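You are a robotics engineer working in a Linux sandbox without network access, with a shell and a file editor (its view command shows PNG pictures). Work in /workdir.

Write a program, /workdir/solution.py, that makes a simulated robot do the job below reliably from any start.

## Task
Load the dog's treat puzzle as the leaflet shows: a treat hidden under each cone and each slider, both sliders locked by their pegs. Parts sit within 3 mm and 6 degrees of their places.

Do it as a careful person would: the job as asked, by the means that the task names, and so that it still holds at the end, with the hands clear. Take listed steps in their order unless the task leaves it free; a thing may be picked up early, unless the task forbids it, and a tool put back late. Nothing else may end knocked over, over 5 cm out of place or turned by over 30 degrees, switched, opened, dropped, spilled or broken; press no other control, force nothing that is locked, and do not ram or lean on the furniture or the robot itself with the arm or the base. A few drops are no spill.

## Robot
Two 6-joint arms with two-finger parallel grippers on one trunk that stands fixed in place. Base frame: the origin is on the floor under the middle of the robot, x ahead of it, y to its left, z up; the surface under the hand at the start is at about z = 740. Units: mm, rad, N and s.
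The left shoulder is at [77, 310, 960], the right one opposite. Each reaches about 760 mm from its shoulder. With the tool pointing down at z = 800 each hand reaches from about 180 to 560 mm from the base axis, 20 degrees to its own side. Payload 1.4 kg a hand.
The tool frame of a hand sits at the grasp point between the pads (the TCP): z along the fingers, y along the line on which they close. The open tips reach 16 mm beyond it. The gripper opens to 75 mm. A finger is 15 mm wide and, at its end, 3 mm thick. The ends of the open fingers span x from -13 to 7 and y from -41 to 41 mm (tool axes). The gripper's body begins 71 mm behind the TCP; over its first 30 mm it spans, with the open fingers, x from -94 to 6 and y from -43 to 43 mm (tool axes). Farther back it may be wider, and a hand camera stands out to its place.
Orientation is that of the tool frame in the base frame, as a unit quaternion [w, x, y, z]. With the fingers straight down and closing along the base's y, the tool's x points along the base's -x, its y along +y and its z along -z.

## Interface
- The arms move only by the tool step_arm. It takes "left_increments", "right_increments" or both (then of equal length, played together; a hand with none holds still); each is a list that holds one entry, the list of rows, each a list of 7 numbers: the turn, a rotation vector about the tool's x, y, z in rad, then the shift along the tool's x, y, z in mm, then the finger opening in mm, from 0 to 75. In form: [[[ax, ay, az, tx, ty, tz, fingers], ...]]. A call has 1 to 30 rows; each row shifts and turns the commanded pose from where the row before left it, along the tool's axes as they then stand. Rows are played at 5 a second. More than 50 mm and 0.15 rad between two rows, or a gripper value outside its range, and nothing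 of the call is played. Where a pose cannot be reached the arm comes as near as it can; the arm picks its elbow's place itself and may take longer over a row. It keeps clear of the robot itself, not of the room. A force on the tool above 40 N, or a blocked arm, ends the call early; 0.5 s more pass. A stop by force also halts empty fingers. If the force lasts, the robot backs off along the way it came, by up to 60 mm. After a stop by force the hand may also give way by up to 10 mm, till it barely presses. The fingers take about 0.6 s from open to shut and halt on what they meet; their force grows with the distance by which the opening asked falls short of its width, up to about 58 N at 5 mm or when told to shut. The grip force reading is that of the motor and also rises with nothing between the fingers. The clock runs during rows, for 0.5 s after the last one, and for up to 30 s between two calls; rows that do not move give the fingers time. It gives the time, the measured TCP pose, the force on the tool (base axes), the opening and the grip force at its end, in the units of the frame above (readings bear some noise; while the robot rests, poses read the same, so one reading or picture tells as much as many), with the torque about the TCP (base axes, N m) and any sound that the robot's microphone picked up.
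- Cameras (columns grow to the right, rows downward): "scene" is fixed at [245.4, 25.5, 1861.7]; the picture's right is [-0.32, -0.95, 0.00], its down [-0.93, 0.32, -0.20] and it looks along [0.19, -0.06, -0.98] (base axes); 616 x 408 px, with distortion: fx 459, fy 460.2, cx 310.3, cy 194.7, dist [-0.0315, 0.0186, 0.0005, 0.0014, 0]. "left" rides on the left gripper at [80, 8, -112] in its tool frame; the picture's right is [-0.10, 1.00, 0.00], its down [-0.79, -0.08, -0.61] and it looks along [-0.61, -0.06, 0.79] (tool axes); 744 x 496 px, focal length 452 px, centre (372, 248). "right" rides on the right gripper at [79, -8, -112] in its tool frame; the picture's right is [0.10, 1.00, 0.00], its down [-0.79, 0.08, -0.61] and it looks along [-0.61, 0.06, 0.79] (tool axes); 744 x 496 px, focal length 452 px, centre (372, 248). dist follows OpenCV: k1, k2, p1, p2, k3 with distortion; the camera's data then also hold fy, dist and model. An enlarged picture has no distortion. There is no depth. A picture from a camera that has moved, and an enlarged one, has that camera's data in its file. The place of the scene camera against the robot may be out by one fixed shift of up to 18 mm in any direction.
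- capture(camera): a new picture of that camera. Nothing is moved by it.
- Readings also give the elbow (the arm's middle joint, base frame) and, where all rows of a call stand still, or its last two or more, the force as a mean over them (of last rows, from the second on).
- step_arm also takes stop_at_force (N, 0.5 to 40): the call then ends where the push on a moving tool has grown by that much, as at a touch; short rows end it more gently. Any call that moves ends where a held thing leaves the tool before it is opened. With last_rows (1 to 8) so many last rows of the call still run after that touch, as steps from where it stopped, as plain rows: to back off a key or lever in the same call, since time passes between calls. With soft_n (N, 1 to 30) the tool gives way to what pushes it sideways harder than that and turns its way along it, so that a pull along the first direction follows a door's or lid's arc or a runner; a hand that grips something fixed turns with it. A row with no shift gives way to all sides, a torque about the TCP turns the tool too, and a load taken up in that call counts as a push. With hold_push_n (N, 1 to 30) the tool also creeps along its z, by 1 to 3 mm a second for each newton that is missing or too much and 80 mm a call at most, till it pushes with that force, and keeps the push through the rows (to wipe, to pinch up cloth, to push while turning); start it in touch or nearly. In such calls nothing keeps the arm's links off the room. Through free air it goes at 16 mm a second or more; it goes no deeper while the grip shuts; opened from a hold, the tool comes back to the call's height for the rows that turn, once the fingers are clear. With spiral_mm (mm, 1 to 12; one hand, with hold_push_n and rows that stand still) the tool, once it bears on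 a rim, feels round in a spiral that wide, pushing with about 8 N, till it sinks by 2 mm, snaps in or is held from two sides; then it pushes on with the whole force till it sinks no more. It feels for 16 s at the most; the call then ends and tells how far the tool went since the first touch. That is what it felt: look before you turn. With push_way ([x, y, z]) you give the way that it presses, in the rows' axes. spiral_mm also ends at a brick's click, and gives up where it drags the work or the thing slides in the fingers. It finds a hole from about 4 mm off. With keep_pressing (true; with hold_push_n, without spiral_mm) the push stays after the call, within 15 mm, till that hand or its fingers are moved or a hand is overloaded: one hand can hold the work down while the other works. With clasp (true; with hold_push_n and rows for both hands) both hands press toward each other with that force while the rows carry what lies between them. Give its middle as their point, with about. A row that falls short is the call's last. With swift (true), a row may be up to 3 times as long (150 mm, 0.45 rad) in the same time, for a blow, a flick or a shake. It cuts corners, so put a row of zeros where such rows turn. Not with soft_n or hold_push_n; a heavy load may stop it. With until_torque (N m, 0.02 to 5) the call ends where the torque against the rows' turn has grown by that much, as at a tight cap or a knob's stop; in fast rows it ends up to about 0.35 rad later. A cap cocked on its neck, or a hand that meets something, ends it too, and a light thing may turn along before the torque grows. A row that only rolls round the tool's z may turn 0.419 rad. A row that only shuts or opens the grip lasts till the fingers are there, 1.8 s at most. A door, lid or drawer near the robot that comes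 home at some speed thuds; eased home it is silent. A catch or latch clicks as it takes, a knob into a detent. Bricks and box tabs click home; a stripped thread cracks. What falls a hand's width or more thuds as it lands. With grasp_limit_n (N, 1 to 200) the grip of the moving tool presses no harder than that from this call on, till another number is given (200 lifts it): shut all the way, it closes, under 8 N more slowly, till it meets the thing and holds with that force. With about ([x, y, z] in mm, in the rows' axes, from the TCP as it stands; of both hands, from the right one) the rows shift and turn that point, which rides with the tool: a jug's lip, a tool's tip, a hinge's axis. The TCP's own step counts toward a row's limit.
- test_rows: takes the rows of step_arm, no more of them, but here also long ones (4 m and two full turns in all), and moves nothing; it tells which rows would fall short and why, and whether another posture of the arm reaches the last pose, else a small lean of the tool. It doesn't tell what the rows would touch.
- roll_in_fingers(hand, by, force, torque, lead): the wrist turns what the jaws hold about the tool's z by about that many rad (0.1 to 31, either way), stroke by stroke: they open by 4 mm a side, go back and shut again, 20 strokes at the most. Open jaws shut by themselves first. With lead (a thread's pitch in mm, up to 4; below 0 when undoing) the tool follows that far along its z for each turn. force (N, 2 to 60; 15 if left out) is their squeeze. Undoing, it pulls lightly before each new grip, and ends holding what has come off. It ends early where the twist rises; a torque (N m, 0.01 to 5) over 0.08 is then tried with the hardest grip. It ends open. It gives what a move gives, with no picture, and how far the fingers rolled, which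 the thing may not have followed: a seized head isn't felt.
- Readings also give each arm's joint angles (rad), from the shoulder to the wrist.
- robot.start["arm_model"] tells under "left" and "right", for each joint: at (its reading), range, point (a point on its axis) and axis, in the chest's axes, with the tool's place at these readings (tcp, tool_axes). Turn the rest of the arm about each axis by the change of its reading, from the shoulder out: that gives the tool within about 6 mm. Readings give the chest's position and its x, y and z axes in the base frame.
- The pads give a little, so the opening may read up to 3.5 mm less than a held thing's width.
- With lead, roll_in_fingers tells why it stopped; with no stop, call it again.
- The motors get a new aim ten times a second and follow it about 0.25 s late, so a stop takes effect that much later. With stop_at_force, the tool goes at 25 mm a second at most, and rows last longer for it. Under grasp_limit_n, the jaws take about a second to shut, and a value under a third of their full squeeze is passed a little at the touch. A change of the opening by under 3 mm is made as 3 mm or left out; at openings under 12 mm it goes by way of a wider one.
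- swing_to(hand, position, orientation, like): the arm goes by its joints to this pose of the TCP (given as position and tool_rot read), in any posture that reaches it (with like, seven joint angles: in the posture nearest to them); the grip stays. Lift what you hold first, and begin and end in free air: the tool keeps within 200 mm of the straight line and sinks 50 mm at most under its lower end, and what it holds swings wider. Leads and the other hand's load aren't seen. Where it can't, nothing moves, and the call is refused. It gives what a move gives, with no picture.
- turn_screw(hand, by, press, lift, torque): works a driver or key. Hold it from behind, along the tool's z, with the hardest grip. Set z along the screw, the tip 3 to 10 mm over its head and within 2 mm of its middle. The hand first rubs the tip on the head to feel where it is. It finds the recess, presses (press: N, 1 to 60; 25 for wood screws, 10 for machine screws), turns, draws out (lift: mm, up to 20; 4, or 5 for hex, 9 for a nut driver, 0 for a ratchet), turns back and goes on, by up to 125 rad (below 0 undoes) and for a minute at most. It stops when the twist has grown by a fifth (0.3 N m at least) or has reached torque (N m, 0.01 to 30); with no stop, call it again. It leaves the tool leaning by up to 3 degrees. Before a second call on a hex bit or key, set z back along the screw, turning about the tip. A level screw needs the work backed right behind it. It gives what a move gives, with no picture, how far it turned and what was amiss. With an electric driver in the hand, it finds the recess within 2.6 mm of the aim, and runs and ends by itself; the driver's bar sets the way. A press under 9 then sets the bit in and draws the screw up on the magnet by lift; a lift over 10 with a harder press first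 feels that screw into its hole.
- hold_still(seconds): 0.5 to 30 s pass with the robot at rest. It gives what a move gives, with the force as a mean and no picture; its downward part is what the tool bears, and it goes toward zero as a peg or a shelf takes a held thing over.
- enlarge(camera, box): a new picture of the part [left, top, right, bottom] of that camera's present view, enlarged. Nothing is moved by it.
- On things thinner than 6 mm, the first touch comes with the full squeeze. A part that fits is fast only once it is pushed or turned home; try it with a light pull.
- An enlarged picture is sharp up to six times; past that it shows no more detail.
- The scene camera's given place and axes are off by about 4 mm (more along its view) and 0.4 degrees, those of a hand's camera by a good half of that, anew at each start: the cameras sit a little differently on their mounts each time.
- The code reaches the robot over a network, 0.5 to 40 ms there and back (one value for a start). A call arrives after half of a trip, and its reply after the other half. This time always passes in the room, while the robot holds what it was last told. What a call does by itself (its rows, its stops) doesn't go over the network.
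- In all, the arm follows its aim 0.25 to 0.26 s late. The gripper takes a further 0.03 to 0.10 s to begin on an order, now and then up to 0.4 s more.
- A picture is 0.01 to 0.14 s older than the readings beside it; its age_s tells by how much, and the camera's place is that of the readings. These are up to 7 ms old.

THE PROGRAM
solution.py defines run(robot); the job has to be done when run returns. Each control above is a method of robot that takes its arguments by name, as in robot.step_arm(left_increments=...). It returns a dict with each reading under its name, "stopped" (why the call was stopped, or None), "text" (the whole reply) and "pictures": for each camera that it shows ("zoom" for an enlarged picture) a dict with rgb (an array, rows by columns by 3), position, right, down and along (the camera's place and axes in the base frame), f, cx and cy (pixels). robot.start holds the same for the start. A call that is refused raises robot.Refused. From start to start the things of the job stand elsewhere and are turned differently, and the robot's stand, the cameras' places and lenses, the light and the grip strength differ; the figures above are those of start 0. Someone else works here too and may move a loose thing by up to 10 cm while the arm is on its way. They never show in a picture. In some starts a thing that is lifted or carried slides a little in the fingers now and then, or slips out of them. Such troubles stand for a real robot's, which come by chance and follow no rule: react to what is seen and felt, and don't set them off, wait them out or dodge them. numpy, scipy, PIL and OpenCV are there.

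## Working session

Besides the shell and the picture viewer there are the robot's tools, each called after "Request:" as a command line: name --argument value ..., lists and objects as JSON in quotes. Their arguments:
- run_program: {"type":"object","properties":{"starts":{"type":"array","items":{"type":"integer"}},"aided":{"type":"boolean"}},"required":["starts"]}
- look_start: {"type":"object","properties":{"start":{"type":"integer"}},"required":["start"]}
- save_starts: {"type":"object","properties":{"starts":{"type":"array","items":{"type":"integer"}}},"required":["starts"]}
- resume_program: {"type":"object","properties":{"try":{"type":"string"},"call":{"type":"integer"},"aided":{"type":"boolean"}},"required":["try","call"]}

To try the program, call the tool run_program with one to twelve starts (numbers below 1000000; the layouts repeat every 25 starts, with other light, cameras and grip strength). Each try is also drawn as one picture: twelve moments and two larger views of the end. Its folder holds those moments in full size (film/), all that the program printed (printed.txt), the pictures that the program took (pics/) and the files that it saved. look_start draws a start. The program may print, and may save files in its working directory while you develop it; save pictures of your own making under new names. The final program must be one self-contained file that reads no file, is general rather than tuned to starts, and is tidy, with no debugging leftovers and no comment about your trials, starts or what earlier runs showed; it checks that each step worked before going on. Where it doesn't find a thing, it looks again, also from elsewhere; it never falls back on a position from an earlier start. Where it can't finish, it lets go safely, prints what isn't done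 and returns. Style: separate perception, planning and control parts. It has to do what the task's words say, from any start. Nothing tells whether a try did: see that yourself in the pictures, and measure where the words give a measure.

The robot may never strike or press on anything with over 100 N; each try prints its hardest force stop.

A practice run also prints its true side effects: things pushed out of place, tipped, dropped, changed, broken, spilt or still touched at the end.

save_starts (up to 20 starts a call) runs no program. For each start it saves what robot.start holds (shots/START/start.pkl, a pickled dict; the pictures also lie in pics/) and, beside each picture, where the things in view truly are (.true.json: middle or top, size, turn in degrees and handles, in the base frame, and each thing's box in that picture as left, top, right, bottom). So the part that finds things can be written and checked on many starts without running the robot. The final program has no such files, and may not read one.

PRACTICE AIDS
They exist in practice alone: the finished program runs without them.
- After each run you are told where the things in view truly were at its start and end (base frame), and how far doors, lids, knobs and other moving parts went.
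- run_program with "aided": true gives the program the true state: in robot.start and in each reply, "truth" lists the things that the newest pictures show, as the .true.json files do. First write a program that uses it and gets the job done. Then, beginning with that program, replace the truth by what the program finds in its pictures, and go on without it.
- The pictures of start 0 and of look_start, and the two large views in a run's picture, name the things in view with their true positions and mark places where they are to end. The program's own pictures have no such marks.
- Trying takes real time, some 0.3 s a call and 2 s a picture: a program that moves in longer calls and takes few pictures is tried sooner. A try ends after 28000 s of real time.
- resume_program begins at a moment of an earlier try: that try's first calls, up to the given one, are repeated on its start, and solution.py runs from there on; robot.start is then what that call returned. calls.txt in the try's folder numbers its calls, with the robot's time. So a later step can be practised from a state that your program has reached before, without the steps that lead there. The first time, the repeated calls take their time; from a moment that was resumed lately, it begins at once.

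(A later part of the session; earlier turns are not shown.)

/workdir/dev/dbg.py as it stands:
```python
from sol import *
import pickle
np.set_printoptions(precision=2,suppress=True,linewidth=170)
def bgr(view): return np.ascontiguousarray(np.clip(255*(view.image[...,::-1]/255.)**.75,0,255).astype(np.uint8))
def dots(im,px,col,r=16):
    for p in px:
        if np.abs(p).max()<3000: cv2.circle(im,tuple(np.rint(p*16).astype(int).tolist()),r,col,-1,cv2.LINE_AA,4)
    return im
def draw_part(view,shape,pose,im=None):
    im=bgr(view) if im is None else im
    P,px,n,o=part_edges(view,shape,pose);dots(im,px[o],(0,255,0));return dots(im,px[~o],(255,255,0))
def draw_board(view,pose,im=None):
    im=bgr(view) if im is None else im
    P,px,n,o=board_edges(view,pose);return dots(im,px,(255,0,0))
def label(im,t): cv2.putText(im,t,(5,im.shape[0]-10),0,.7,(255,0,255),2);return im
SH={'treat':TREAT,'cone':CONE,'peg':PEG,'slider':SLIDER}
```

```bash
cd /workdir/dev; cat src/35_calibration.py src/40_planning.py src/50_arm.py
```

```text
# ---------------------------------------------------------------- perception: where the hands truly are

class Calibration:
    """Maps joint readings to true tool poses in the scene camera's frame, learnt from what the hand cameras see."""
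    ARM_DOUBT = np.concatenate([np.radians([1.2, 2, 2, 3, 1.5, 3]), np.radians([0.7] * 6), [2.0] * 3])
    DOUBT = np.concatenate([ARM_DOUBT, ARM_DOUBT, [9.0, 9.0, 2.0]])

    def __init__(self):
        self.errors = np.zeros(len(self.DOUBT))
        self.sightings = {hand: [] for hand in SIDE}

    def _errors_of(self, hand, errors):
        own = errors[:15] if hand == "left" else errors[15:30]
        return own[:6], own[6:12], own[12:], errors[30:]

    def true_pose(self, hand, q, errors=None):
        offsets, sag, reach, frame = self._errors_of(hand, self.errors if errors is None else errors)
        pose = tool_pose(hand, q + offsets)
        pose[..., :3, 3] = (tool_pose(hand, q + offsets + sag) @ moved(*reach))[..., :3, 3] + frame
        return pose

    def true_joints(self, hand, pose):
        return joint_angles(hand, moved(*-self.errors[30:]) @ pose)

    def read_joints(self, hand, pose):
        """The joint readings at which the tool truly has this pose."""
        offsets = self._errors_of(hand, self.errors)[0]
        aim = pose.copy()
        for _ in range(3):
            q = self.true_joints(hand, aim) - offsets
            aim[..., :3, 3] += pose[..., :3, 3] - self.true_pose(hand, q)[..., :3, 3]
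        return q

    def forget(self, hand):
        self.sightings[hand] = []

    def learn(self, hand, q, seen, known, doubt):
        """Takes in points, as the hand saw them under the present mapping and as the scene camera knows them."""
        in_tool = apply(inverse(self.true_pose(hand, q)), seen)
        self.sightings[hand] += [np.concatenate([q, a, b, doubt]) for a, b in zip(in_tool, known)]
        tables = {name: np.array(rows) for name, rows in self.sightings.items() if rows}

        def misfit(scaled):
            gaps = [(apply(self.true_pose(name, rows[:, :6], scaled * self.DOUBT), rows[:, None, 6:9])[:, 0]
                     - rows[:, 9:12]) / rows[:, 12:] for name, rows in tables.items()]
            gaps = np.vstack(gaps).ravel()
            return np.concatenate([gaps / (1 + (gaps / 3) ** 2) ** 0.25, scaled])

        self.errors = least_squares(misfit, self.errors / self.DOUBT, max_nfev=15).x * self.DOUBT


# ---------------------------------------------------------------- planning

TILTS, AZIMUTHS = np.radians(np.arange(-35, 61, 5)), np.radians(np.arange(0, 360, 10))
GRIP_POINT = np.array([-1.5, 0.0, 7.0])
EASY_ROOM = np.array([0.5, 0.5, 0.85, 0.6, 0.7, 0.6])
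LEAST_ROOM = np.array([0.1, 0.1, 0.24, 0.14, 0.12, 0.06])
PICK_SLACK, RELEASE_SLACK = 20.0, 5.0
LOOK_BACK = 40.0
DETOUR_COST = 1.2
AIMED_FIT = 2.2
TABLE_SPOTS = grid(range(180, 800, 30), range(-660, 420, 30), [TABLE + 8])


class World:
    """What stands where: the loose things, and for each filled slot its part's pose on the board.

    `hidden` tells which of the table's spots the scene camera cannot see.
    """

    def __init__(self):
        self.board = self.leaflet = None
        self.loose, self.placed = [], {}
        self.hidden = np.zeros(len(TABLE_SPOTS), bool)

    def vacant(self, shape):
        return [slot for slot in SLOTS if slot.shape is shape and slot not in self.placed]

    def missing(self, shape):
        return len(self.vacant(shape)) > sum(thing.shape is shape for thing in self.loose)

    def add(self, things):
        """Takes in those of these things that are not known yet."""
        self.loose += [thing for thing in things if all(length((thing.pose - other.pose)[:2, 3]) > 22
                                                        for other in self.parts() if other.shape is thing.shape)]

    def offset(self, slot):
        return (self.placed[slot] - slot.home)[:2, 3]

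    def askew(self, shape):
        return [slot for slot in self.placed if slot.shape is shape and length(self.offset(slot)) > AIMED_FIT]

    def parts(self, without=None):
        """All parts but one loose thing or the part in one slot."""
        return [thing for thing in self.loose if thing is not without] + [
            Thing(slot.shape, self.board @ place) for slot, place in self.placed.items() if slot is not without]

    def mask(self, view, margin):
        """Marks in a view what is no loose part: the platform, the leaflet, and the parts in their slots."""
        solids = [(slot.shape, self.board @ place) for slot, place in self.placed.items()]
        for solid, pose in solids + [(PLATFORM, np.eye(4)), (LEAFLET, self.leaflet)]:
            if pose is not None:
                view.covered |= grown(view.silhouette(solid.pieces, pose), margin)
        view.board = self.board
        return view

    def clearance(self, points, without=None, board=True):
        """For each set of points, the least distance from the things on the table and from the robot's platform."""
        solids = [(PLATFORM, np.eye(4))] + [(thing.shape, thing.pose) for thing in self.parts(without)]
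        solids += [(solid, pose) for solid, pose in ((BOARD.block, self.board if board else None), (LEAFLET, self.leaflet))
                   if pose is not None]
        distance = np.full(points.shape[:-1], 60.0)
        for solid, pose in solids:
            corners = apply(pose, np.vstack(solid.pieces))
            near = np.all((points > corners.min(0) - 60) & (points < corners.max(0) + 60), -1)
            distance[near] = np.minimum(distance[near], solid.distance(apply(inverse(pose), points[near])))
        return distance.min(-1)


@dataclass
class Transfer:
    """One pick and place; the part goes into the slot, or with no slot onto the table at the spot."""
    cost: float
    hand: str
    thing: Thing
    grip: np.ndarray
    slot: Slot = None
    spot: np.ndarray = None


def look_pose(tools):
    """From where the hand looks at a part before it moves in to grip it."""
    return raised(tools @ moved(0, 0, -LOOK_BACK), 12)


def upright_grips(shape):
    """Tool poses in the part's frame, by tilt and azimuth."""
    tilt = TILTS[:, None]
    height = shape.tip_height + 9 * np.cos(tilt) + np.where(tilt > 0, 7, -5) * np.sin(tilt)
    return moved(0, 0, height) @ pointing(AZIMUTHS, tilt) @ moved(*-GRIP_POINT)


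def spins(shape):
    """The turns about its own axis that leave a part looking the same."""
    return np.array([0, np.pi]) if shape is SLIDER else AZIMUTHS


def over_spins(shape, costs):
    """For each grip, the least cost over the turns that leave the part looking the same."""
    steps = np.rint(spins(shape) / AZIMUTHS[1]).astype(int)
    return np.min([np.roll(costs, step, -1) for step in steps], 0)


def finger_lift(tools, opening=TREAT.width + RELEASE_SLACK):
    """How far above these poses, given in the board's frame, the fingers have to stay at this opening."""
    points = apply(tools, finger_points(opening, (0, 2, 4, 6, 8, 10, 12, 15, 19, 25, 35)))
    return np.maximum((BOARD.surface(points, 1.2) + 1.2 - points[..., 2]).max(-1), 0)


def varied(tools, merit, count):
    """Poses of high merit that differ from each other, the best first."""
    chosen = []
    for _ in range(count):
        chosen.append(tools[merit.argmax()])
        apart = length(tools[:, :3, 3] - chosen[-1][:3, 3]) / 90, length(tools[:, :3, 1] - chosen[-1][:3, 1]) / 0.6
        merit = merit * (1 - 0.7 * np.exp(-np.hypot(*apart) ** 2))
    return chosen


class Planner:
    """Chooses parts, hands, grips and paths, and shuns the hands and tool poses listed in `mishaps`."""

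    def __init__(self, world, calibration):
        self.world, self.calibration = world, calibration
        self.mishaps = []

    def strain(self, hand, tools):
        """Grows as the joints near their limits or the elbow straightens; infinite beyond reach."""
        rooms = [np.minimum(q - JOINT_LOW, JOINT_HIGH - q)
                 for q in (self.calibration.read_joints(hand, tools), self.calibration.true_joints(hand, tools))]
        room = np.minimum(*rooms)
        return np.where(np.all(room > LEAST_ROOM, -1), 4 * np.sum(np.maximum(1 - room / EASY_ROOM, 0) ** 2, -1), np.inf)

    def effort(self, hand, tools, opening, without=None, at_board=False):
        """The cost of working at these tool poses: joint strain, tilt, and nearness to other things."""
        cost = self.strain(hand, tools) + 0.3 * self.strain(hand, raised(tools, 35))
        usable = np.isfinite(cost)
        tools = tools[usable]
        body, tips = apply(tools, body_points(hand, opening)), apply(tools, tip_points(opening))
        room = np.min([self.world.clearance(body, without), body[..., 2].min(-1) - TABLE,
                       self.world.clearance(tips, without, board=not at_board)], 0)
        tilt = np.arctan2(-tools[:, 2, 0], -tools[:, 2, 2])
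        cost[usable] += np.where(room > 3, 2 * np.maximum(1 - room / 20, 0) ** 2, np.inf) + 0.6 * (tilt - 0.25) ** 2
        for other, pose in self.mishaps:
            alike = (other == hand) * np.exp((np.sum(tools[:, :3, :3] * pose[:3, :3], (1, 2)) - 3) / 0.3)
            cost[usable] += (0.1 + 0.6 * alike) * np.exp(-(length(tools[:, :2, 3] - pose[:2, 3]) / 70) ** 2)
        return cost

    def pick_costs(self, hand, thing, grips):
        tools, foot = thing.pose @ grips, thing.pose[:3, 3] + 8 * UP
        eyes = (look_pose(tools) @ CAMERA)[..., None, :3, 3]
        sight = self.world.clearance(foot + (eyes - foot) * np.linspace(0.25, 1, 9)[:, None], thing)
        efforts = [self.effort(hand, poses, thing.shape.width + PICK_SLACK, thing) for poses in (tools, look_pose(tools))]
        return np.maximum(efforts[0], efforts[1] - 1) + 3 * np.maximum(1 - sight / 20, 0) ** 2

    def slot_costs(self, hand, slot, grips):
        opening = slot.shape.width + 2 * RELEASE_SLACK
        if slot.shape is TREAT:
            lift = finger_lift(slot.home @ grips)
            return 0.06 * lift + self.effort(hand, self.world.board @ raised(slot.home @ grips, lift), opening, None, True)
        places = (slot.entry, slot.home) if slot.shape is SLIDER else (slot.home,)
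        return np.max([self.effort(hand, self.world.board @ place @ grips, opening, None, True) for place in places], 0)

    def free_spots(self, count, without=None):
        """Places on the table with room around them, the best first."""
        spots = grid(np.arange(270, 520, 30), np.arange(-330, 200, 30), [TABLE + 5])
        room = np.minimum(self.world.clearance(spots[:, None] + circle(45, 0, 8), without), 45)
        reach = np.max([length(spots[:, :2] - shoulder(hand)[:2]) for hand in SIDE], 0)
        merit, chosen = np.where(room > 8, room - np.maximum(reach - 420, 0) / 4, -np.inf), []
        while len(chosen) < count and np.isfinite(merit.max()):
            chosen.append(spots[merit.argmax()])
            merit[length(spots - chosen[-1]) < 80] = -np.inf
        return [on_table(x, y, 0) for x, y, _ in chosen]

    def next_transfer(self, shape):
        """The first move of the cheapest way to bring loose parts of this shape into their slots."""
        things = [thing for thing in self.world.loose if thing.shape is shape]
        slots = self.world.vacant(shape)
        grips, spots = upright_grips(shape), self.free_spots(3)
        picks = {(hand, thing): self.pick_costs(hand, thing, grips) for hand in SIDE for thing in things}
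        ends = {(hand, slot): over_spins(shape, self.slot_costs(hand, slot, grips)) for hand in SIDE for slot in slots}
        stops = [{hand: self.pick_costs(hand, Thing(shape, spot), grips) for hand in SIDE} for spot in spots]
        options = {}
        for thing, slot in itertools.product(things, slots):
            ways = [self._cheapest(picks[hand, thing] + ends[hand, slot], hand, thing, grips, slot=slot) for hand in SIDE]
            for (spot, stop), step in itertools.product(zip(spots, stops), range(18 if shape is SLIDER else 1)):
                stop = {hand: np.roll(costs, -step, -1) for hand, costs in stop.items()}
                onward = DETOUR_COST + min((stop[hand] + ends[hand, slot]).min() for hand in SIDE)
                ways += [self._cheapest(picks[hand, thing] + over_spins(shape, stop[hand]) + onward, hand, thing, grips,
                                        spot=spot @ turned(Z, AZIMUTHS[step])) for hand in SIDE]
            options[thing, slot] = min(ways, key=lambda way: way.cost)
        if not options:
            raise Setback(f"no loose {shape.name} is to be seen")
        costs = np.array([[min(options[thing, slot].cost, 100) for slot in slots] for thing in things])
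        best = min((options[things[i], slots[j]] for i, j in zip(*linear_sum_assignment(costs))), key=lambda way: way.cost)
        if not np.isfinite(best.cost):
            raise Setback(f"no {shape.name} is within reach")
        return best

    @staticmethod
    def _cheapest(costs, hand, thing, grips, **target):
        index = np.unravel_index(costs.argmin(), costs.shape)
        return Transfer(costs[index], hand, thing, grips[index], **target)

    def stroking(self, slot):
        """A hand, and its pose about the point of touch, for stroking a treat across its well."""
        touches = pointing(AZIMUTHS, np.radians([[17], [24], [31], [38], [45]])) @ moved(-5.5, 0, -TIP)
        start = moved(*slot.home[:3, 3] + TREAT.height * UP)
        ends = [moved(*unit(self.world.offset(slot)) * mm, 0) @ start @ touches for mm in (9, -6)]
        lift = np.maximum(*(finger_lift(end, 0) for end in ends))
        costs = np.array([0.4 * lift + self.effort(hand, self.world.board @ start @ touches, 0, slot, True) for hand in SIDE])
        return self._best_hand(costs, touches, slot)

    def sliding(self, slot):
        """A hand and a grip for sliding home a slider that is already in its channel."""
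        grips, places = upright_grips(SLIDER), (self.world.placed[slot], slot.home)
        tools = [self.world.board @ moved(*place[:3, 3]) @ grips for place in places]
        costs = np.max([[self.effort(hand, tool, SLIDER.width + 14, slot, True) for hand in SIDE] for tool in tools], 0)
        return self._best_hand(costs, grips, slot)

    @staticmethod
    def _best_hand(costs, tools, slot):
        hand, *index = np.unravel_index(costs.argmin(), costs.shape)
        if not np.isfinite(costs.min()):
            raise Setback(f"the {slot.name} is out of reach")
        return list(SIDE)[hand], tools[tuple(index)]

    def best_spin(self, costs, shape):
        if not np.isfinite(costs.min()):
            raise Setback(f"the {shape.name} cannot be put there as it is held")
        return turned(Z, spins(shape)[costs.argmin()])

    def route(self, hand, start, goal, points):
        """Joint readings from one tool pose up, across and down to another, clear of everything."""
        to_joints = partial(self.calibration.read_joints, hand)
        ends = to_joints(np.array([start, goal]))
        ends, best = np.minimum(np.minimum(ends - JOINT_LOW, JOINT_HIGH - ends).min(0), EASY_ROOM), (-np.inf, None)
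        for lift, swing in itertools.product((0, 20, 40, 65, 95, 130), (False, True)):
            height = min(start[2, 3], goal[2, 3]) + lift
            tops = [raised(pose, max(height - pose[2, 3], 0)) for pose in (start, goal)]
            across = np.linspace(*to_joints(np.array(tops)), 30) if swing else to_joints(straight(*tops, 30))
            room = np.minimum(across - JOINT_LOW, JOINT_HIGH - across)
            poses = self.calibration.true_pose(hand, across)
            reach = length(poses[:, :2, 3] - shoulder(hand)[:2])
            if (np.all(room > np.minimum(EASY_ROOM / 2, ends) - 0.1 * np.maximum(ends, 0.1))
                    and reach.min() > min(reach[0], reach[-1], 260) - 15):
                gap = self.world.clearance(apply(poses, points)).min()
                if gap > best[0] + 2:
                    best = gap, np.vstack([to_joints(straight(start, tops[0])), across, to_joints(straight(tops[1], goal))])
                if gap > 18:
                    break
        if best[0] < 4:
            raise Setback("no clear way for the hand")
        return best[1]

    def onward(self, hand, held):
        """The best slot or, failing that, spot on the table for a part that is already in the fingers."""
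        grips = turned(Z, spins(held.shape)) @ inverse(held.pose)
        ways = [Transfer(self.slot_costs(hand, slot, grips).min(), hand, held, None, slot=slot)
                for slot in self.world.vacant(held.shape)]
        ways += [Transfer(DETOUR_COST + 1 + self.pick_costs(hand, Thing(held.shape, spot), grips).min(), hand, held, None,
                          spot=spot) for spot in self.free_spots(8)]
        return min(ways, key=lambda way: way.cost)

    def parking_poses(self, hand, eye):
        """Poses at the robot's side, those first in which the arm hides least of the work area from the eye."""
        def hiding(swing):
            pose = moved(*shoulder(hand)[:2], 1000) @ turned(Z, swing) @ moved(250, 0, 0) @ pointing(0, 0)
            *_, elbow, wrist, tool = link_poses(hand, joint_angles(hand, pose))
            points = np.vstack([along(elbow[:3, 3], wrist[:3, 3], 30), apply(tool, body_points(hand, WIDE_OPEN))])
            shadow = eye + (points - eye) * ((TABLE - eye[2]) / (points[:, 2:] - eye[2]))
            return in_work_area(shadow - (30, 0, 0)).mean() + 0.02 * abs(swing), pose

        return [pose for _, pose in sorted(map(hiding, SIDE[hand] * np.radians([30, 60, 90])), key=lambda pair: pair[0])]

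    @staticmethod
    def waiting_pose(hand):
        """A pose low over the table and out of the way, for a hand that holds a part."""
        return moved(390, 300 * SIDE[hand], TABLE + 110) @ pointing(0, 0.3)

    def lookouts(self, hand):
        """Tool poses well above the table that the hand reaches easily, and where its camera then is."""
        swing, reach, height, yaw, tilt = grid(np.arange(-1.2, 1.3, 0.24), range(260, 560, 58), (125, 160),
                                               (-0.5, 0, 0.5), np.arange(0, 1.1, 0.25)).T
        tools = moved(*shoulder(hand)[:2], TABLE) @ turned(Z, swing) @ moved(reach, 0, height) @ pointing(yaw, tilt)
        tools = tools[(tools[:, 0, 3] > 280) & (np.abs(tools[:, 1, 3] + 90) < 430)]
        tools = tools[self.effort(hand, tools, WIDE_OPEN) < 1.0]
        return tools, (tools @ CAMERA)[:, :3, 3]

    def plain_views(self, hand):
        """Tool poses in which the hand's camera sees the open fingertips against the bare table."""
        tools, eyes = self.lookouts(hand)
        rays = apply(tools, grid((-2, 13), (-46, -30, 30, 46), [TIP])) - eyes[:, None]
        behind = np.concatenate([eyes[:, None] + rays * (TABLE + z - eyes[:, None, 2:]) / rays[..., 2:] for z in (5, 30)], 1)
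        merit = np.minimum(self.world.clearance(behind), 40) * np.all(np.abs(behind[..., :2] - (480, -110)) < (250, 440), (1, 2))
        return varied(tools, merit * (1 - self.effort(hand, tools, WIDE_OPEN) / 4), 4)

    def board_views(self, hand):
        """Tool poses from which the hand's camera sees much of the board."""
        tools, eyes = self.lookouts(hand)
        share = in_sight(apply(inverse(tools), apply(self.world.board, BOARD.points[::8]))).mean(1)
        rays = eyes - apply(self.world.board, [BOARD.TOP * UP])
        return varied(tools, share * unit(rays)[:, 2] / np.maximum(length(rays), 300), 6)

    def search_views(self, count):
        """Hands and tool poses that look over the table between them, first where the scene camera cannot."""
        options, seen = [], []
        for hand in SIDE:
            tools, eyes = self.lookouts(hand)
            options += [(hand, tool) for tool in tools]
            seen.append(in_sight(apply(inverse(tools), TABLE_SPOTS)) & (unit(eyes[:, None] - TABLE_SPOTS)[..., 2] > 0.6))
        seen = np.vstack(seen)
        worth = np.where(self.world.hidden, 5.0, 1.0) * (self.world.clearance(TABLE_SPOTS[:, None]) > 5)
        for _ in range(count):
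            best = np.argmax(seen @ worth)
            worth[seen[best]] /= 8
            yield options[best]


# ---------------------------------------------------------------- control: one arm

class Arm:
    """Moves one arm to true poses and looks through its camera."""

    def __init__(self, robot, hand, calibration):
        self.robot, self.hand, self.calibration = robot, hand, calibration
        self.reply = robot.start
        self.command = self.reading
        self.opening = WIDE_OPEN
        self.picture = robot.start["pictures"][hand]
        self.mount = inverse(self.reading) @ camera_pose(self.picture)
        self.whites = []

    def read(self, name):
        return self.reply[f"{self.hand}_{name}"]

    @property
    def reading(self):
        pose = moved(*self.read("position"))
        pose[:3, :3] = Rotation.from_quat(np.roll(self.read("tool_rot"), -1)).as_matrix()
        return pose

    @property
    def joints(self):
        return joint_angles(self.hand, self.reading)

    @property
    def pose(self):
        return self.calibration.true_pose(self.hand, self.joints)

    def play(self, commands, **options):
        """Plays one row for each commanded pose."""
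        for first in range(0, len(commands), 30):
            rows = []
            for command in commands[first:first + 30]:
                step = inverse(self.command) @ command
                row = [*Rotation.from_matrix(step[:3, :3]).as_rotvec(), *step[:3, 3], self.opening]
                rows.append([float(value) for value in row])
                self.command = command
            try:
                self.reply = self.robot.step_arm(**{f"{self.hand}_increments": [rows]}, **options)
                trouble = self.reply["stopped"] or next((name for name in self.reply if "out of reach" in name), None)
            except self.robot.Refused as refusal:
                trouble = str(refusal)
            if trouble:
                self.command = self.reading
                raise Setback(f"the {self.hand} arm's move ended early ({trouble})")

    def resync(self):
        """In free air: takes up half of the drift between the supposed command and the reading."""
        self.command = nudged(self.command, change_between(self.command, self.reading) / 2)

    def relax(self):
        """Takes the command back to where the tool has come to rest."""
        self.play(list(straight(self.command, self.reading, 4)[1:]))

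    def sweep(self, shift):
        """Shifts the command slowly from where it is, so that a push against something is kept."""
        self.play(list(straight(self.command, moved(*shift) @ self.command, int(length(shift)) + 2)[1:]))

    def wait(self, rows=2, **options):
        self.play([self.command] * rows, **options)

    def set_opening(self, opening, **options):
        self.opening = float(opening)
        self.wait(3, **options)

    def follow(self, path, stride=25.0, rest=0, **options):
        """Goes along a path of joint readings, more slowly where the elbow is nearly straight."""
        poses = tool_pose(self.hand, path)
        stretch = 1 / np.sin(np.maximum(path[:, 2] - ELBOW_KINK, 0.1) / 2)
        turns = Rotation.from_matrix(np.swapaxes(poses[1:, :3, :3], 1, 2) @ poses[:-1, :3, :3]).magnitude()
        effort = np.max([length(np.diff(poses[:, :3, 3], axis=0)) / stride, turns / 0.09,
                         np.abs(np.diff(path, axis=0)).max(1) / 0.11, np.abs(np.diff(stretch)) / 0.15], 0)
        effort = np.concatenate([[0], np.cumsum(effort + 1e-9)])
        count = int(effort[-1]) + 1
        marks = np.append(np.arange(0.5, count), [count] * (1 + rest)) * effort[-1] / count
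        rows = np.stack([np.interp(marks, effort, column) for column in path.T], 1)
        self.play(list(tool_pose(self.hand, rows)), **options)

    def move(self, goal, stride=10.0, rest=1, **options):
        """Goes straight to a true pose."""
        self.follow(self.calibration.read_joints(self.hand, straight(self.pose, goal)), stride, rest, **options)

    def view(self, picture):
        pose = self.pose @ self.mount
        view = View(picture, pose, np.median(self.whites, 0) if self.whites else np.ones(3))
        fingers = [np.vstack([finger_corners(self.read("width"), side, depth) for depth in (0, 70)]) for side in (1, -1)]
        body = grid([-94, 8], [-70, 70], [-52, -70])
        view.covered = grown(view.silhouette(fingers + [body], self.pose), int(view.focal / 110))
        return view

    def look(self):
        picture = self.robot.capture(camera=self.hand)["pictures"][self.hand]
        white = table_white(picture, self.pose @ self.mount)
        if white is not None:
            self.whites.append(white)
        return self.view(picture)

    def look_closely(self, points):
        """An enlarged view that holds these points."""
        lens = Lens(self.picture, self.pose @ self.mount)
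        return self.view(enlarged(self.robot, self.hand, lens, points))
```

```bash
cd /workdir/dev; cat src/60_skills.py src/70_job.py; cat trc.py off.py
```

```text
# ---------------------------------------------------------------- control: picking and placing

GENTLE, FIRM = 3, 20
SEARCH = [(0, 0), (0, 0), (0, 1), (0, -1), (1, 0), (-1, 0), (0, 2), (0, -2)]


class Handler:
    """Picks parts up and puts them down with one arm.

    `held` is the part in the fingers, in the tool frame, and `board` the board's pose as this hand last saw it.
    """

    def __init__(self, arm, world, planner):
        self.arm, self.hand, self.world, self.planner = arm, arm.hand, world, planner
        self.held = self.board = None

    def travel(self, goal, rest=4):
        arm = self.arm
        points = [body_points(self.hand, arm.read("width")), tip_points(arm.read("width"))]
        if self.held:
            points.append(apply(self.held.pose, self.held.shape.corners[::3]))
        arm.follow(self.planner.route(self.hand, arm.pose, goal, np.vstack(points)), rest=rest)
        arm.resync()

    def retreat(self):
        if self.arm.pose[2, 3] < TABLE + 100:
            self.arm.move(raised(self.arm.pose, 35), stride=6)

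    def fix_mount(self):
        """Finds where the camera sits on the hand, from how it sees the fingertips."""
        arm = self.arm
        for pose in self.planner.plain_views(self.hand):
            self.travel(pose)
            arm.look()
            view = arm.look_closely(apply(arm.pose, tip_points(WIDE_OPEN + 10)))
            shift = fingertip_shift(view, arm.pose, arm.read("width"))
            if shift is not None:
                arm.mount = moved(*shift) @ arm.mount
                return

    def calibrate(self):
        """Learns the arm's errors from three views of the board."""
        self.fix_mount()
        arm, wanted = self.arm, 3
        for pose in self.planner.board_views(self.hand):
            self.travel(pose, rest=6)
            with suppress(Setback):
                self.find_board()
                arm.calibration.learn(self.hand, arm.joints, apply(self.board, BOARD.outline),
                                      apply(self.world.board, BOARD.outline), [2, 2, 0.7])
                wanted -= 1
            if not wanted:
                return
        raise Setback(f"the {self.hand} hand does not see the board")

    def look_around(self, pose):
        """Looks for the missing parts from this tool pose."""
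        self.arm.opening = WIDE_OPEN
        self.travel(pose)
        view = self.world.mask(self.arm.look(), 8)
        for shape in filter(self.world.missing, SHAPES):
            self.world.add(find_things(view, shape))

    def close_view(self, shape, pose):
        view = self.arm.look_closely(apply(pose, shape.corners * 1.2 - (0, 0, 0.1 * shape.height)))
        view.board = self.board
        return view

    @staticmethod
    def trusted(fit, shape):
        if fit.matched < 12 or fit.share < 0.4:
            raise Setback(f"the {shape.name} is not where it should be")
        return fit.pose

    def measure(self, shape, guess, doubt, loyalty=1.0):
        """A part's pose from an enlarged picture; the doubts are along the hand's forward, sideways and upward axes."""
        stiffness = stiffness_of(doubt, bearing(self.arm.pose))
        return self.trusted(fit_part(self.close_view(shape, guess), shape, guess, stiffness, loyalty), shape)

    def measure_seated(self, slot):
        """Measures where the part in a slot sits."""
        self.track_board()
        near = self.world.placed[slot]
        fit = fit_seated(self.close_view(slot.shape, self.board @ near), slot, near)
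        self.world.placed[slot] = inverse(self.board) @ self.trusted(fit, slot.shape)

    def find_board(self):
        view = self.arm.look()
        self.accept_board(fit_board(view, search_board(view, self.world.board), [0.04] * 3 + [15] * 3))

    def track_board(self):
        view = self.arm.look()
        fit = fit_board(view, self.board, [0.006] * 3 + [1.5] * 3, (8, 6, 4, 3, 2, 2))
        if fit.share < 0.8:
            fit = best_of([fit, fit_board(view, self.board, [0.015] * 3 + [4] * 3, (24, 18, 12, 8, 6, 4, 3, 2, 2))])
        self.accept_board(fit)

    def accept_board(self, fit):
        if fit.matched < 40 or fit.share < 0.5:
            raise Setback("the board is not where it should be")
        self.board = fit.pose

    def pick(self, thing, grip):
        arm, shape = self.arm, thing.shape
        self.board = None
        arm.opening = shape.width + PICK_SLACK
        self.travel(look_pose(thing.pose @ grip), rest=8)
        pose, share = slide_onto(arm.look(), shape, thing.pose, 22)
        if share < 0.5:
            raise Setback(f"the {shape.name} is not where it should be")
        pose = self.measure(shape, pose, [0.015, 0.015, 0.1, 6, 6, 4])
        arm.move(pose @ grip @ moved(0, 0, -LOOK_BACK / 2), rest=4)
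        arm.resync()
        pose = self.measure(shape, pose, [0.01, 0.01, 0.05, 3, 3, 3])
        for _ in range(3):
            arm.move(pose @ grip, stride=5, rest=2)
            pose = self.measure(shape, pose, [0.01, 0.01, 0.05, 2, 2, 2])
            if length((pose @ grip - arm.pose)[:3, 3]) < 1.6:
                break
        self.close_on(shape, pose, GENTLE if shape is TREAT else FIRM)
        self.world.loose.remove(thing)
        arm.move(raised(arm.pose, 25), stride=6, rest=1)
        self.check_held(sideways=1.5)

    def close_on(self, shape, pose, force):
        self.arm.set_opening(0, grasp_limit_n=force)
        self.held = Thing(shape, inverse(self.arm.pose) @ pose)
        self.held.pose[1, 3] = 0
        self.check_width()

    def check_width(self):
        shape = self.held.shape
        if not -4.5 < self.arm.read("width") - shape.width < 2.5:
            self.held = None
            raise Setback(f"the {shape.name} is not in the fingers")

    def check_held(self, sideways=0.3):
        self.check_width()
        tool = self.arm.pose
        self.held.pose = inverse(tool) @ self.measure(self.held.shape, tool @ self.held.pose,
                                                      [0.015, 0.03, 0.05, 2, sideways, 2], loyalty=1.05)

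    def tool_for(self, place, height=0.0):
        """The tool pose that brings the held part this high over a place on the board."""
        return self.board @ raised(place, height) @ inverse(self.held.pose)

    def on_board(self):
        return inverse(self.board) @ self.arm.pose @ self.held.pose

    def miss(self, place):
        """How far the held part is from a place, along the board's axes."""
        return (self.on_board() - place)[:3, 3]

    def align(self, place, tolerance):
        """Servos the held part to a place above the board."""
        for _ in range(6):
            self.arm.move(self.tool_for(place), stride=5, rest=2)
            self.arm.resync()
            self.track_board()
            self.check_held()
            if np.all(np.abs(self.miss(place)) < tolerance):
                break

    def place(self, slot):
        shape = slot.shape
        grips = turned(Z, spins(shape)) @ inverse(self.held.pose)
        spin = self.planner.best_spin(self.planner.slot_costs(self.hand, slot, grips), shape)
        entry = slot.entry @ spin
        self.board = self.world.board
        self.travel(self.tool_for(entry, 85 - entry[2, 3]), rest=6)
        self.find_board()
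        self.check_held()
        self.align(raised(entry, BOARD.TOP + 7 - entry[2, 3]), (2, 2, 3))
        if shape is TREAT:
            self.align(raised(entry, finger_lift(entry @ inverse(self.held.pose))), (0.9, 0.9, 1.5))
        else:
            self.insert(entry, slot.rim - entry[2, 3])
        self.world.placed[slot] = entry
        if shape is SLIDER:
            self.arm.set_opening(SLIDER.width + 6)
            self.held = None
            self.slide(slot)
        else:
            self.release(shape)

    def insert(self, place, depth):
        """Lowers the held part past the rim, which is this far above its place; where it catches, it tries again."""
        tolerance = (1.5, 0.6, 2) if self.held.shape is SLIDER else (0.8, 0.8, 2)
        for offset in SEARCH:
            aim = moved(*offset, 0) @ place
            self.align(raised(aim, depth + 3), tolerance)
            for height in (depth - 4.5, -1.0):
                self.arm.move(self.tool_for(aim, height), stride=1.5, rest=1)
                if self.miss(place)[2] > height + 2.7:
                    break
            else:
                self.track_board()
                self.check_held()
                if self.miss(place)[2] < 2.0:
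                    return
        raise Setback(f"the {self.held.shape.name} does not go in")

    def slide(self, slot):
        """Takes the slider between the fingers lightly and slides it under the lips, up to the channel's end."""
        arm, placed = self.arm, self.world.placed
        self.measure_seated(slot)
        outward, home = np.sign(slot.home[0, 3]), slot.home @ turned(Z, np.pi * (placed[slot][0, 0] < 0))
        try:
            self.close_on(SLIDER, self.board @ placed[slot], GENTLE)
            for _ in range(6):
                left = self.world.offset(slot)[0] * outward
                goal = left - 24 if left > 22 else -7
                arm.move(self.tool_for(moved(outward * goal, 0, 0) @ home, -1.5), stride=3, rest=2)
                self.track_board()
                placed[slot] = moved(outward * max(self.miss(home)[0] * outward, 0), 0, 0) @ home
                if goal < 0:
                    break
            arm.relax()
        finally:
            self.release(SLIDER)

    def reach_slider(self, slot, grip):
        """Brings the open fingers round the knob of a slider that sits in its channel."""
        arm, placed = self.arm, self.world.placed
        arm.opening = SLIDER.width + 14
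        self.travel(self.world.board @ moved(*placed[slot][:3, 3] + 50 * UP) @ grip, rest=6)
        self.find_board()
        for height in (22, 0):
            self.measure_seated(slot)
            arm.move(self.board @ moved(*placed[slot][:3, 3] + height * UP) @ grip, stride=5, rest=2)

    def centre_treat(self, slot, touch):
        """Strokes a treat towards the middle of its well with the shut fingertips, which carry it a little each time."""
        arm, world = self.arm, self.world
        top = slot.home[:3, 3] + TREAT.height * UP
        arm.opening = 0.0
        self.travel(world.board @ moved(*top + 60 * UP) @ touch, rest=6)
        self.find_board()
        stroke, press, look_height = 10.0, 1.0, 8 + 70 * max(np.pi - lean(touch) - 0.3, 0)
        for _ in range(8):
            offset = np.append(world.offset(slot), 0)
            start = top + offset + unit(offset) * stroke / 2.6
            arm.move(self.board @ moved(*start + 5 * UP) @ touch, stride=6, rest=2)
            arm.resync()
            self.track_board()
            arm.move(self.board @ moved(*start - press * UP) @ touch, stride=1.5, rest=1)
            arm.sweep(self.board[:3, :3] @ unit(offset) * -stroke)
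            arm.move(raised(arm.pose, look_height), stride=4, rest=2)
            self.measure_seated(slot)
            if length(world.offset(slot)) < AIMED_FIT - 0.8:
                break
            carried = (offset[:2] - world.offset(slot)) @ unit(offset[:2])
            if carried < 0.25:
                press = min(press + 0.8, 5)
            stroke = np.clip(stroke * np.clip(length(world.offset(slot)) / max(carried, 0.1), 0.6, 1.4), 4, 16)
        arm.move(raised(arm.pose, 25))

    def release(self, shape):
        self.arm.set_opening(shape.width + (1 if shape is TREAT else 2) * RELEASE_SLACK)
        self.held = None
        self.arm.move(raised(self.arm.pose, 28), stride=5, rest=1)

    def set_down(self, spot):
        arm, shape = self.arm, self.held.shape
        grips = turned(Z, spins(shape)) @ inverse(self.held.pose)
        spot = spot @ self.planner.best_spin(self.planner.pick_costs(self.hand, Thing(shape, spot), grips), shape)
        self.board = None
        self.travel(raised(spot, 25) @ inverse(self.held.pose))
        self.check_held()
        arm.move(raised(spot, -1) @ inverse(self.held.pose), stride=3, rest=2)
        self.release(shape)
        self.world.loose.append(Thing(shape, spot))

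    def let_go(self):
        """Lowers the held part onto a free spot of the table, as it is held, and opens the fingers."""
        arm, shape = self.arm, self.held.shape
        self.retreat()
        spot = min(self.planner.free_spots(8), key=lambda spot: length(spot[:2, 3] - shoulder(self.hand)[:2]))
        self.travel(moved(*spot[:2, 3], TABLE + 80) @ pointing(0, 0.2))
        arm.move(raised(arm.pose, TABLE + 2 - apply(arm.pose @ self.held.pose, shape.corners)[:, 2].min()), stride=4, rest=2)
        self.release(shape)


# ---------------------------------------------------------------- control: the job

MOST_STEPS, MOST_SETBACKS, MOST_CORRECTIONS, MOST_SEARCHES = 100, 10, 4, 2


class Job:
    """Surveys the table and carries out one step at a time until the puzzle is loaded."""

    def __init__(self, robot):
        self.scene, self.world, self.calibration = SceneCamera(robot), World(), Calibration()
        self.planner = Planner(self.world, self.calibration)
        self.handlers = {hand: Handler(Arm(robot, hand, self.calibration), self.world, self.planner) for hand in SIDE}
        self.parked, self.calibrated, self.corrections, self.vain_searches = set(), set(), Counter(), 0
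        self.working = self.reached_for = None

    def use(self, hand):
        self.park(but=hand)
        self.parked.discard(hand)
        self.working = self.handlers[hand]
        return self.working

    def park(self, but=None):
        """Takes the hands out of the way; one that holds a part waits low over the table."""
        for hand in sorted(set(SIDE) - self.parked - {but}):
            handler = self.handlers[hand]
            handler.retreat()
            if handler.held:
                handler.travel(self.planner.waiting_pose(hand), rest=1)
                handler.check_width()
            else:
                handler.travel(self.planner.parking_poses(hand, self.scene.pose[:3, 3])[0], rest=1)
                self.parked.add(hand)

    def look(self, points):
        view = self.scene.look(points)
        for hand, handler in self.handlers.items():
            view.covered |= view.silhouette(arm_pieces(hand, self.calibration.true_joints(hand, handler.arm.pose)), np.eye(4))
        return view

    def survey(self):
        self.park()
        view = self.look(grid(*zip(WORK_LOW, WORK_HIGH), [TABLE, TABLE + 100]))
        self.locate_board(view)
        if self.reached_for:
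            self.inspect_slots()
        self.list_things(self.world.mask(view, 2))

    def locate_board(self, view):
        world, leaflet = self.world, find_leaflet(view)
        world.leaflet = world.leaflet if leaflet is None else leaflet
        if world.leaflet is not None:
            view.covered |= view.silhouette(LEAFLET.pieces, world.leaflet)
        fit = find_board(view, [0.005, 0.005, 0.1, 15, 15, 12 if world.board is None else 0.1])
        if fit is None:
            raise Setback("the board is not to be seen")
        if world.board is None:
            view.pose = self.scene.pose = raised(self.scene.pose, TABLE - fit.pose[2, 3])
        world.board = on_table(*fit.pose[:2, 3], heading(fit.pose))

    def inspect_slots(self):
        """Finds which slots hold their parts, and how; what is covered or out of sight counts as unchanged."""
        world = self.world
        view = self.look(apply(world.board, BOARD.block.pieces[0] * (1.08, 1.1, 1.8)))
        view.board = fit_board(view, world.board, [0.002, 0.002, 0.004, 1, 1, 0.1], (6, 4, 3, 2, 2)).pose
        for slot in sorted(SLOTS, key=lambda slot: slot.cover is not None):
            around = apply(view.board @ world.placed.get(slot, slot.home), circle(slot.shape.radius, slot.shape.height, 8))
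            if slot.cover not in world.placed and not view.lookup(view.covered, view.pixels(around), True).any():
                world.placed[slot] = find_in_slot(view, slot)
                if world.placed[slot] is None:
                    del world.placed[slot]

    def list_things(self, view):
        """Lists the loose parts; where too few show, those known from before are taken to be still there."""
        world = self.world
        before, world.loose = world.loose, [thing for shape in SHAPES for thing in find_things(view, shape)]
        world.add([thing for thing in before if thing is not self.reached_for and world.missing(thing.shape)])
        world.hidden = view.lookup(view.covered, view.pixels(TABLE_SPOTS), True) | ~view.shows(TABLE_SPOTS)

    def calibrate(self, hand):
        """Calibrates an arm against the board, which has to stay put meanwhile."""
        board = self.world.board
        self.calibration.forget(hand)
        self.use(hand).calibrate()
        self.survey()
        if length(apply(self.world.board, BOARD.outline) - apply(board, BOARD.outline)).max() < 3:
            self.calibrated.add(hand)

    def search(self):
        """Looks over the table with the hands' cameras until no part is missing."""
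        self.vain_searches += 1
        for hand, pose in self.planner.search_views(12):
            self.use(hand).look_around(pose)
            if not any(map(self.world.missing, SHAPES)):
                self.vain_searches = 0
                break

    def correct(self, slot):
        self.corrections[slot] += 1
        if slot.shape is TREAT:
            hand, touch = self.planner.stroking(slot)
            self.use(hand).centre_treat(slot, touch)
        else:
            hand, grip = self.planner.sliding(slot)
            self.use(hand).reach_slider(slot, grip)
            self.use(hand).slide(slot)

    def carry_out(self, transfer):
        handler = self.use(transfer.hand)
        if not handler.held:
            self.reached_for = transfer.thing
            handler.pick(transfer.thing, transfer.grip)
        if transfer.slot:
            handler.place(transfer.slot)
        else:
            handler.set_down(transfer.spot)

    def next_step(self):
        """What is to be done next, or None."""
        for hand, handler in self.handlers.items():
            if hand not in self.calibrated:
                return partial(self.calibrate, hand)
            if handler.held:
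                return partial(self.carry_out, self.planner.onward(hand, handler.held))
        if any(map(self.world.missing, SHAPES)) and self.vain_searches < MOST_SEARCHES:
            return self.search
        for shape in SHAPES:
            for slot in self.world.askew(shape):
                if shape in (TREAT, SLIDER) and self.corrections[slot] < MOST_CORRECTIONS:
                    return partial(self.correct, slot)
            if self.world.vacant(shape):
                return partial(self.carry_out, self.planner.next_transfer(shape))
        return None

    def step(self):
        """Looks at the scene and does one step; tells whether there was one to do."""
        self.working = None
        self.survey()
        action = self.next_step()
        if action:
            action()
        return action is not None

    def do(self):
        setbacks = 0
        for _ in range(MOST_STEPS):
            try:
                if not self.step():
                    break
                setbacks = 0
            except Setback as setback:
                print(f"Looking again: {setback}.")
                if self.working:
                    self.planner.mishaps.append((self.working.hand, self.working.arm.pose))
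                setbacks += 1
                if setbacks == MOST_SETBACKS:
                    break
        self.finish()

    def finish(self):
        """Puts down whatever is still held, clears the hands and tells what is not done."""
        for handler in self.handlers.values():
            if handler.held:
                with suppress(Setback):
                    handler.let_go()
        with suppress(Setback):
            self.park()
        undone = [f"the {slot.name} is not in its place" for slot in SLOTS
                  if slot not in self.world.placed or length(self.world.offset(slot)) > 3]
        print("Not done: " + "; ".join(undone) + "." if undone else "The puzzle is loaded.")


def run(robot):
    Job(robot).do()
"""debug monkeypatches"""
from dbg import *
import sol,time,os
LOG=open('log.txt','w',buffering=1);N=[0];TR=[None];REC={}
D=np.array([57.3,57.3,57.3,1,1,1])
def log(*a): print(f'[{N[0]}]',*a,file=LOG)
class Proxy:
    verbose=0
    def __init__(s,r): s.r=r;s.start=r.start;s.Refused=r.Refused
    def __getattr__(s,name):
        f=getattr(s.r,name)
        def g(**k):
            r=f(**k);N[0]+=1
            if 'truth' in r: TR[0]=r['truth']
            if name=='step_arm':
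                h='left' if 'left_increments' in k else 'right';rows=k[h+'_increments'][0]
                o={a:b for a,b in k.items() if 'incr' not in a}
                s.last=f"  step {h[0]} n={len(rows)} t={r['time_s']:.0f} {o or ''} F={np.array(r[h+'_contact_force'])} w={r[h+'_width']} g={r[h+'_grasp_force']}"+(f" STOP {r['stopped']}" if r['stopped'] else '')
                extra=[l for l in r['text'].split('\n') if not l.startswith(('left','right','time_s','chest'))]
                extra+=[l for l in r['text'].split('\n') if 'out of reach' in l]
                if extra: log('  TEXT',' / '.join(extra)[:400])
                if getattr(s,'verbose',0): log(r['text'],[k for k in r])
            return r
        return g
def wrap(obj,name,after=None,before=None):
    f=getattr(obj,name)
    def g(*a,**k):
        if before: before(*a,**k)
        r=f(*a,**k)
        if after: after(r,*a,**k)
        return r
    setattr(obj,name,g)
os.makedirs('d',exist_ok=True)
def sv(name,im): cv2.imwrite(f'd/{N[0]:04d}_{name}.jpg',im,[1,88])
def rec(kind,view,**k):
    pickle.dump(dict(kind=kind,n=N[0],pic=view.pic,pose=view.pose,white=view.white,covered=np.packbits(view.covered),board=view.board,**k),open(f'd/{N[0]:04d}_{kind}.pkl','wb'))
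def a_view(r,self,picture,pose,white): self.pic={k:picture[k] for k in ('f','cx','cy')};self.pic['png']=cv2.imencode('.png',picture['rgb'])[1];self.white=white
wrap(View,'__init__',a_view)
wrap(Arm,'play',lambda r,s,*a,**k:log(s.robot.last,'lag',(s.reading-s.command)[:3,3],'q',np.degrees(s.joints).round()))
def a_part(f,view,shape,guess,doubt,*a,**k):
    log(f' fit {shape.name} {f.matched}/{f.expected}',change_between(guess,f.pose)*D,'at',f.pose[:3,3]);sv(shape.name,label(draw_part(view,shape,f.pose),str(N[0])));rec('part',view,shape=shape.name,guess=guess,doubt=doubt,fit=f.pose)
wrap(sol,'fit_part',a_part)
def a_board(f,view,guess,doubt,*a,**k):
    if view.eye[2]>1200: return
    log(f' fit board {f.matched}/{f.expected}',change_between(guess,f.pose)*D);sv('board',label(draw_board(view,f.pose),str(N[0])));rec('board',view,guess=guess,doubt=doubt,fit=f.pose)
wrap(sol,'fit_board',a_board)
wrap(sol,'slide_onto',lambda r,v,sh,g,*a:(log(' slide',(r[0]-g)[:3,3],round(r[1],2)),sv('look',draw_part(v,sh,r[0])),rec('look',v,shape=sh.name,guess=g)))
wrap(sol,'fingertip_shift',lambda r,v,tool,o:(log(' tips',r),sv('tips',bgr(v)),rec('tips',v,tool=tool,opening=o)))
def tilt(g): return int(round(np.degrees(np.arctan2(-g[2,0],-g[2,2]))))
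wrap(Planner,'next_transfer',lambda t,s,*a,**k:log('TRANSFER',t and (t.hand,t.thing.shape.name,t.thing.pose[:3,3],'tilt',tilt(t.grip),t.slot and t.slot.name,round(t.cost,2))))
def a_held(r,s,*a,**k):
    if s.held is None: return
    h=s.held.pose;p=s.arm.pose@h;o=''
    if s.board is not None: b=inverse(s.board)@p;o=f'on board {b[:3,3]} axis {b[:2,2]*57.3} yaw {np.degrees(heading(b)):.1f}'
    log('  held',h[:3,3],'ax',h[:3,2],o)
wrap(Handler,'check_held',a_held)
def truth_on_board():
    T=TR[0] or [];b=[t for t in T if 'board' in t['name']]
    if not b: return
    B=on_table(*b[0]['centre'][:2],np.radians(b[0]['yaw']));o=[]
    for t in T:
        p=apply(inverse(B),[t['centre']])[0]
        if t is not b[0] and abs(p[0])<170 and abs(p[1])<110: o.append(f"{t['name'].split()[-1]} {p.round(1)} t{t['tilt']}")
    log('  TRUTH board',b[0]['centre'],b[0]['yaw'],'; '.join(o))
def a_survey(r,s,*a,**k):
    w=s.world;log('SURVEY board',w.board[:2,3],np.degrees(heading(w.board)).round(1),[(t.shape.name[0],*t.pose[:2,3].round().astype(int).tolist()) for t in w.loose],'placed',' '.join(f'{x.shape.name[0]}{w.offset(x).round(1)}' for x in w.placed));truth_on_board()
wrap(Job,'survey',a_survey)
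def odd():
    o=[(t['name'].split()[-1],t['centre'],t['tilt']) for t in TR[0] or [] if t.get('tilt',0)>8]
    if o: log('  TILTED',o)
wrap(Job,'survey',lambda *a:odd())
wrap(SceneCamera,'look',lambda v,s,p:(sv('scene',bgr(v)),rec('scene',v)))
wrap(Handler,'look_around',lambda r,s,p:log('LOOK_AROUND',s.hand,p[:3,3],[(t.shape.name[0],*t.pose[:3,3].round().astype(int).tolist()) for t in s.world.loose]))
for n in ('pick','place','set_down','release','align','insert','slide','centre_treat','reach_slider'): wrap(Handler,n,before=lambda s,*a,n=n,**k:log(n.upper()))
_init=Setback.__init__
def _sb(s,*a): log('SETBACK',*a);_init(s,*a)
Setback.__init__=_sb
def ready(job,hands):
    for h in hands:
        for k in range(3):
            job.park();job.survey()
            try: job.calibrate(h);break
            except Setback: pass

def a_meas(p,s,shape,*a,**k):
    if s.board is not None and s.held is None: b=inverse(s.board)@p;log(f'  free {shape.name} on board {b[:3,3]} axis {b[:2,2]*57.3} yaw {np.degrees(heading(b)):.1f}')
wrap(Handler,'measure',a_meas)

JOB=[None]
wrap(Job,'__init__',lambda r,s,*a:JOB.__setitem__(0,s))
class Pk(pickle.Pickler):
    def persistent_id(s,o):
        if isinstance(o,Proxy): return ('robot',0)
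        if isinstance(o,Slot): return ('slot',o.name)
        if isinstance(o,Shape): return ('shape',o.name)
        if isinstance(o,np.ndarray) and o.ndim==3 and o.dtype==np.uint8: return ('img',o.shape)
def snap(tag,*extra):
    os.makedirs('state',exist_ok=True);Pk(open(f'state/{N[0]:04d}_{tag}.pkl','wb')).dump((JOB[0],extra))
def restore(robot,path):
    class U(pickle.Unpickler):
        def persistent_load(s,p): return robot if p[0]=='robot' else np.zeros(p[1],np.uint8) if p[0]=='img' else SH[p[1]] if p[0]=='shape' else [x for x in SLOTS if x.name==p[1]][0]
    job,extra=U(open(path,'rb')).load();JOB[0]=job;N[0]=int(os.path.basename(path)[:4]);return job,extra
wrap(Job,'step',before=lambda s:snap('step'))
wrap(Handler,'place',before=lambda s,slot:snap('place',s,slot),after=lambda r,s,slot:snap('placed',s,slot))

def a_seat(f,view,slot,place):
    shape=slot.shape
    b=inverse(view.board)@f.pose;cov=coverage(view,shape,f.pose);who='scene' if view.eye[2]>1200 else 'hand'
    log(f' seated {who} {shape.name} {f.matched}/{f.expected} score {f.score:.0f} cov {cov:.2f}',b[:3,3],np.degrees(heading(b)).round(1));
    if who=='hand': sv('seat'+who,label(draw_part(view,shape,f.pose,draw_board(view,view.board)),str(N[0])));rec('seat'+who,view,shape=shape.name,slot=slot.name,place=place,fit=f.pose)
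wrap(sol,'fit_seated',a_seat)
wrap(Planner,'stroking',lambda r,s,slot:log('STROKING',slot.name,r[0],tilt(r[1]),np.degrees(bearing(r[1])).round()))
wrap(Planner,'sliding',lambda r,s,slot:log('SLIDING',slot.name,r[0],tilt(r[1]),np.degrees(bearing(r[1])).round()))
from dbg import *
import glob,os,time,sol
def load(path):
    r=pickle.load(open(path,'rb'));pic=dict(r['pic']);pic['rgb']=cv2.imdecode(pic['png'],1)
    v=View(pic,r['pose'],r['white']);v.covered=np.unpackbits(r['covered'])[:v.covered.size].reshape(v.covered.shape)>0;v.board=r['board'];return v,r
def recs(run,kind): return sorted(glob.glob(f'/workdir/runs/{run}*/d/*_{kind}.pkl'))
```

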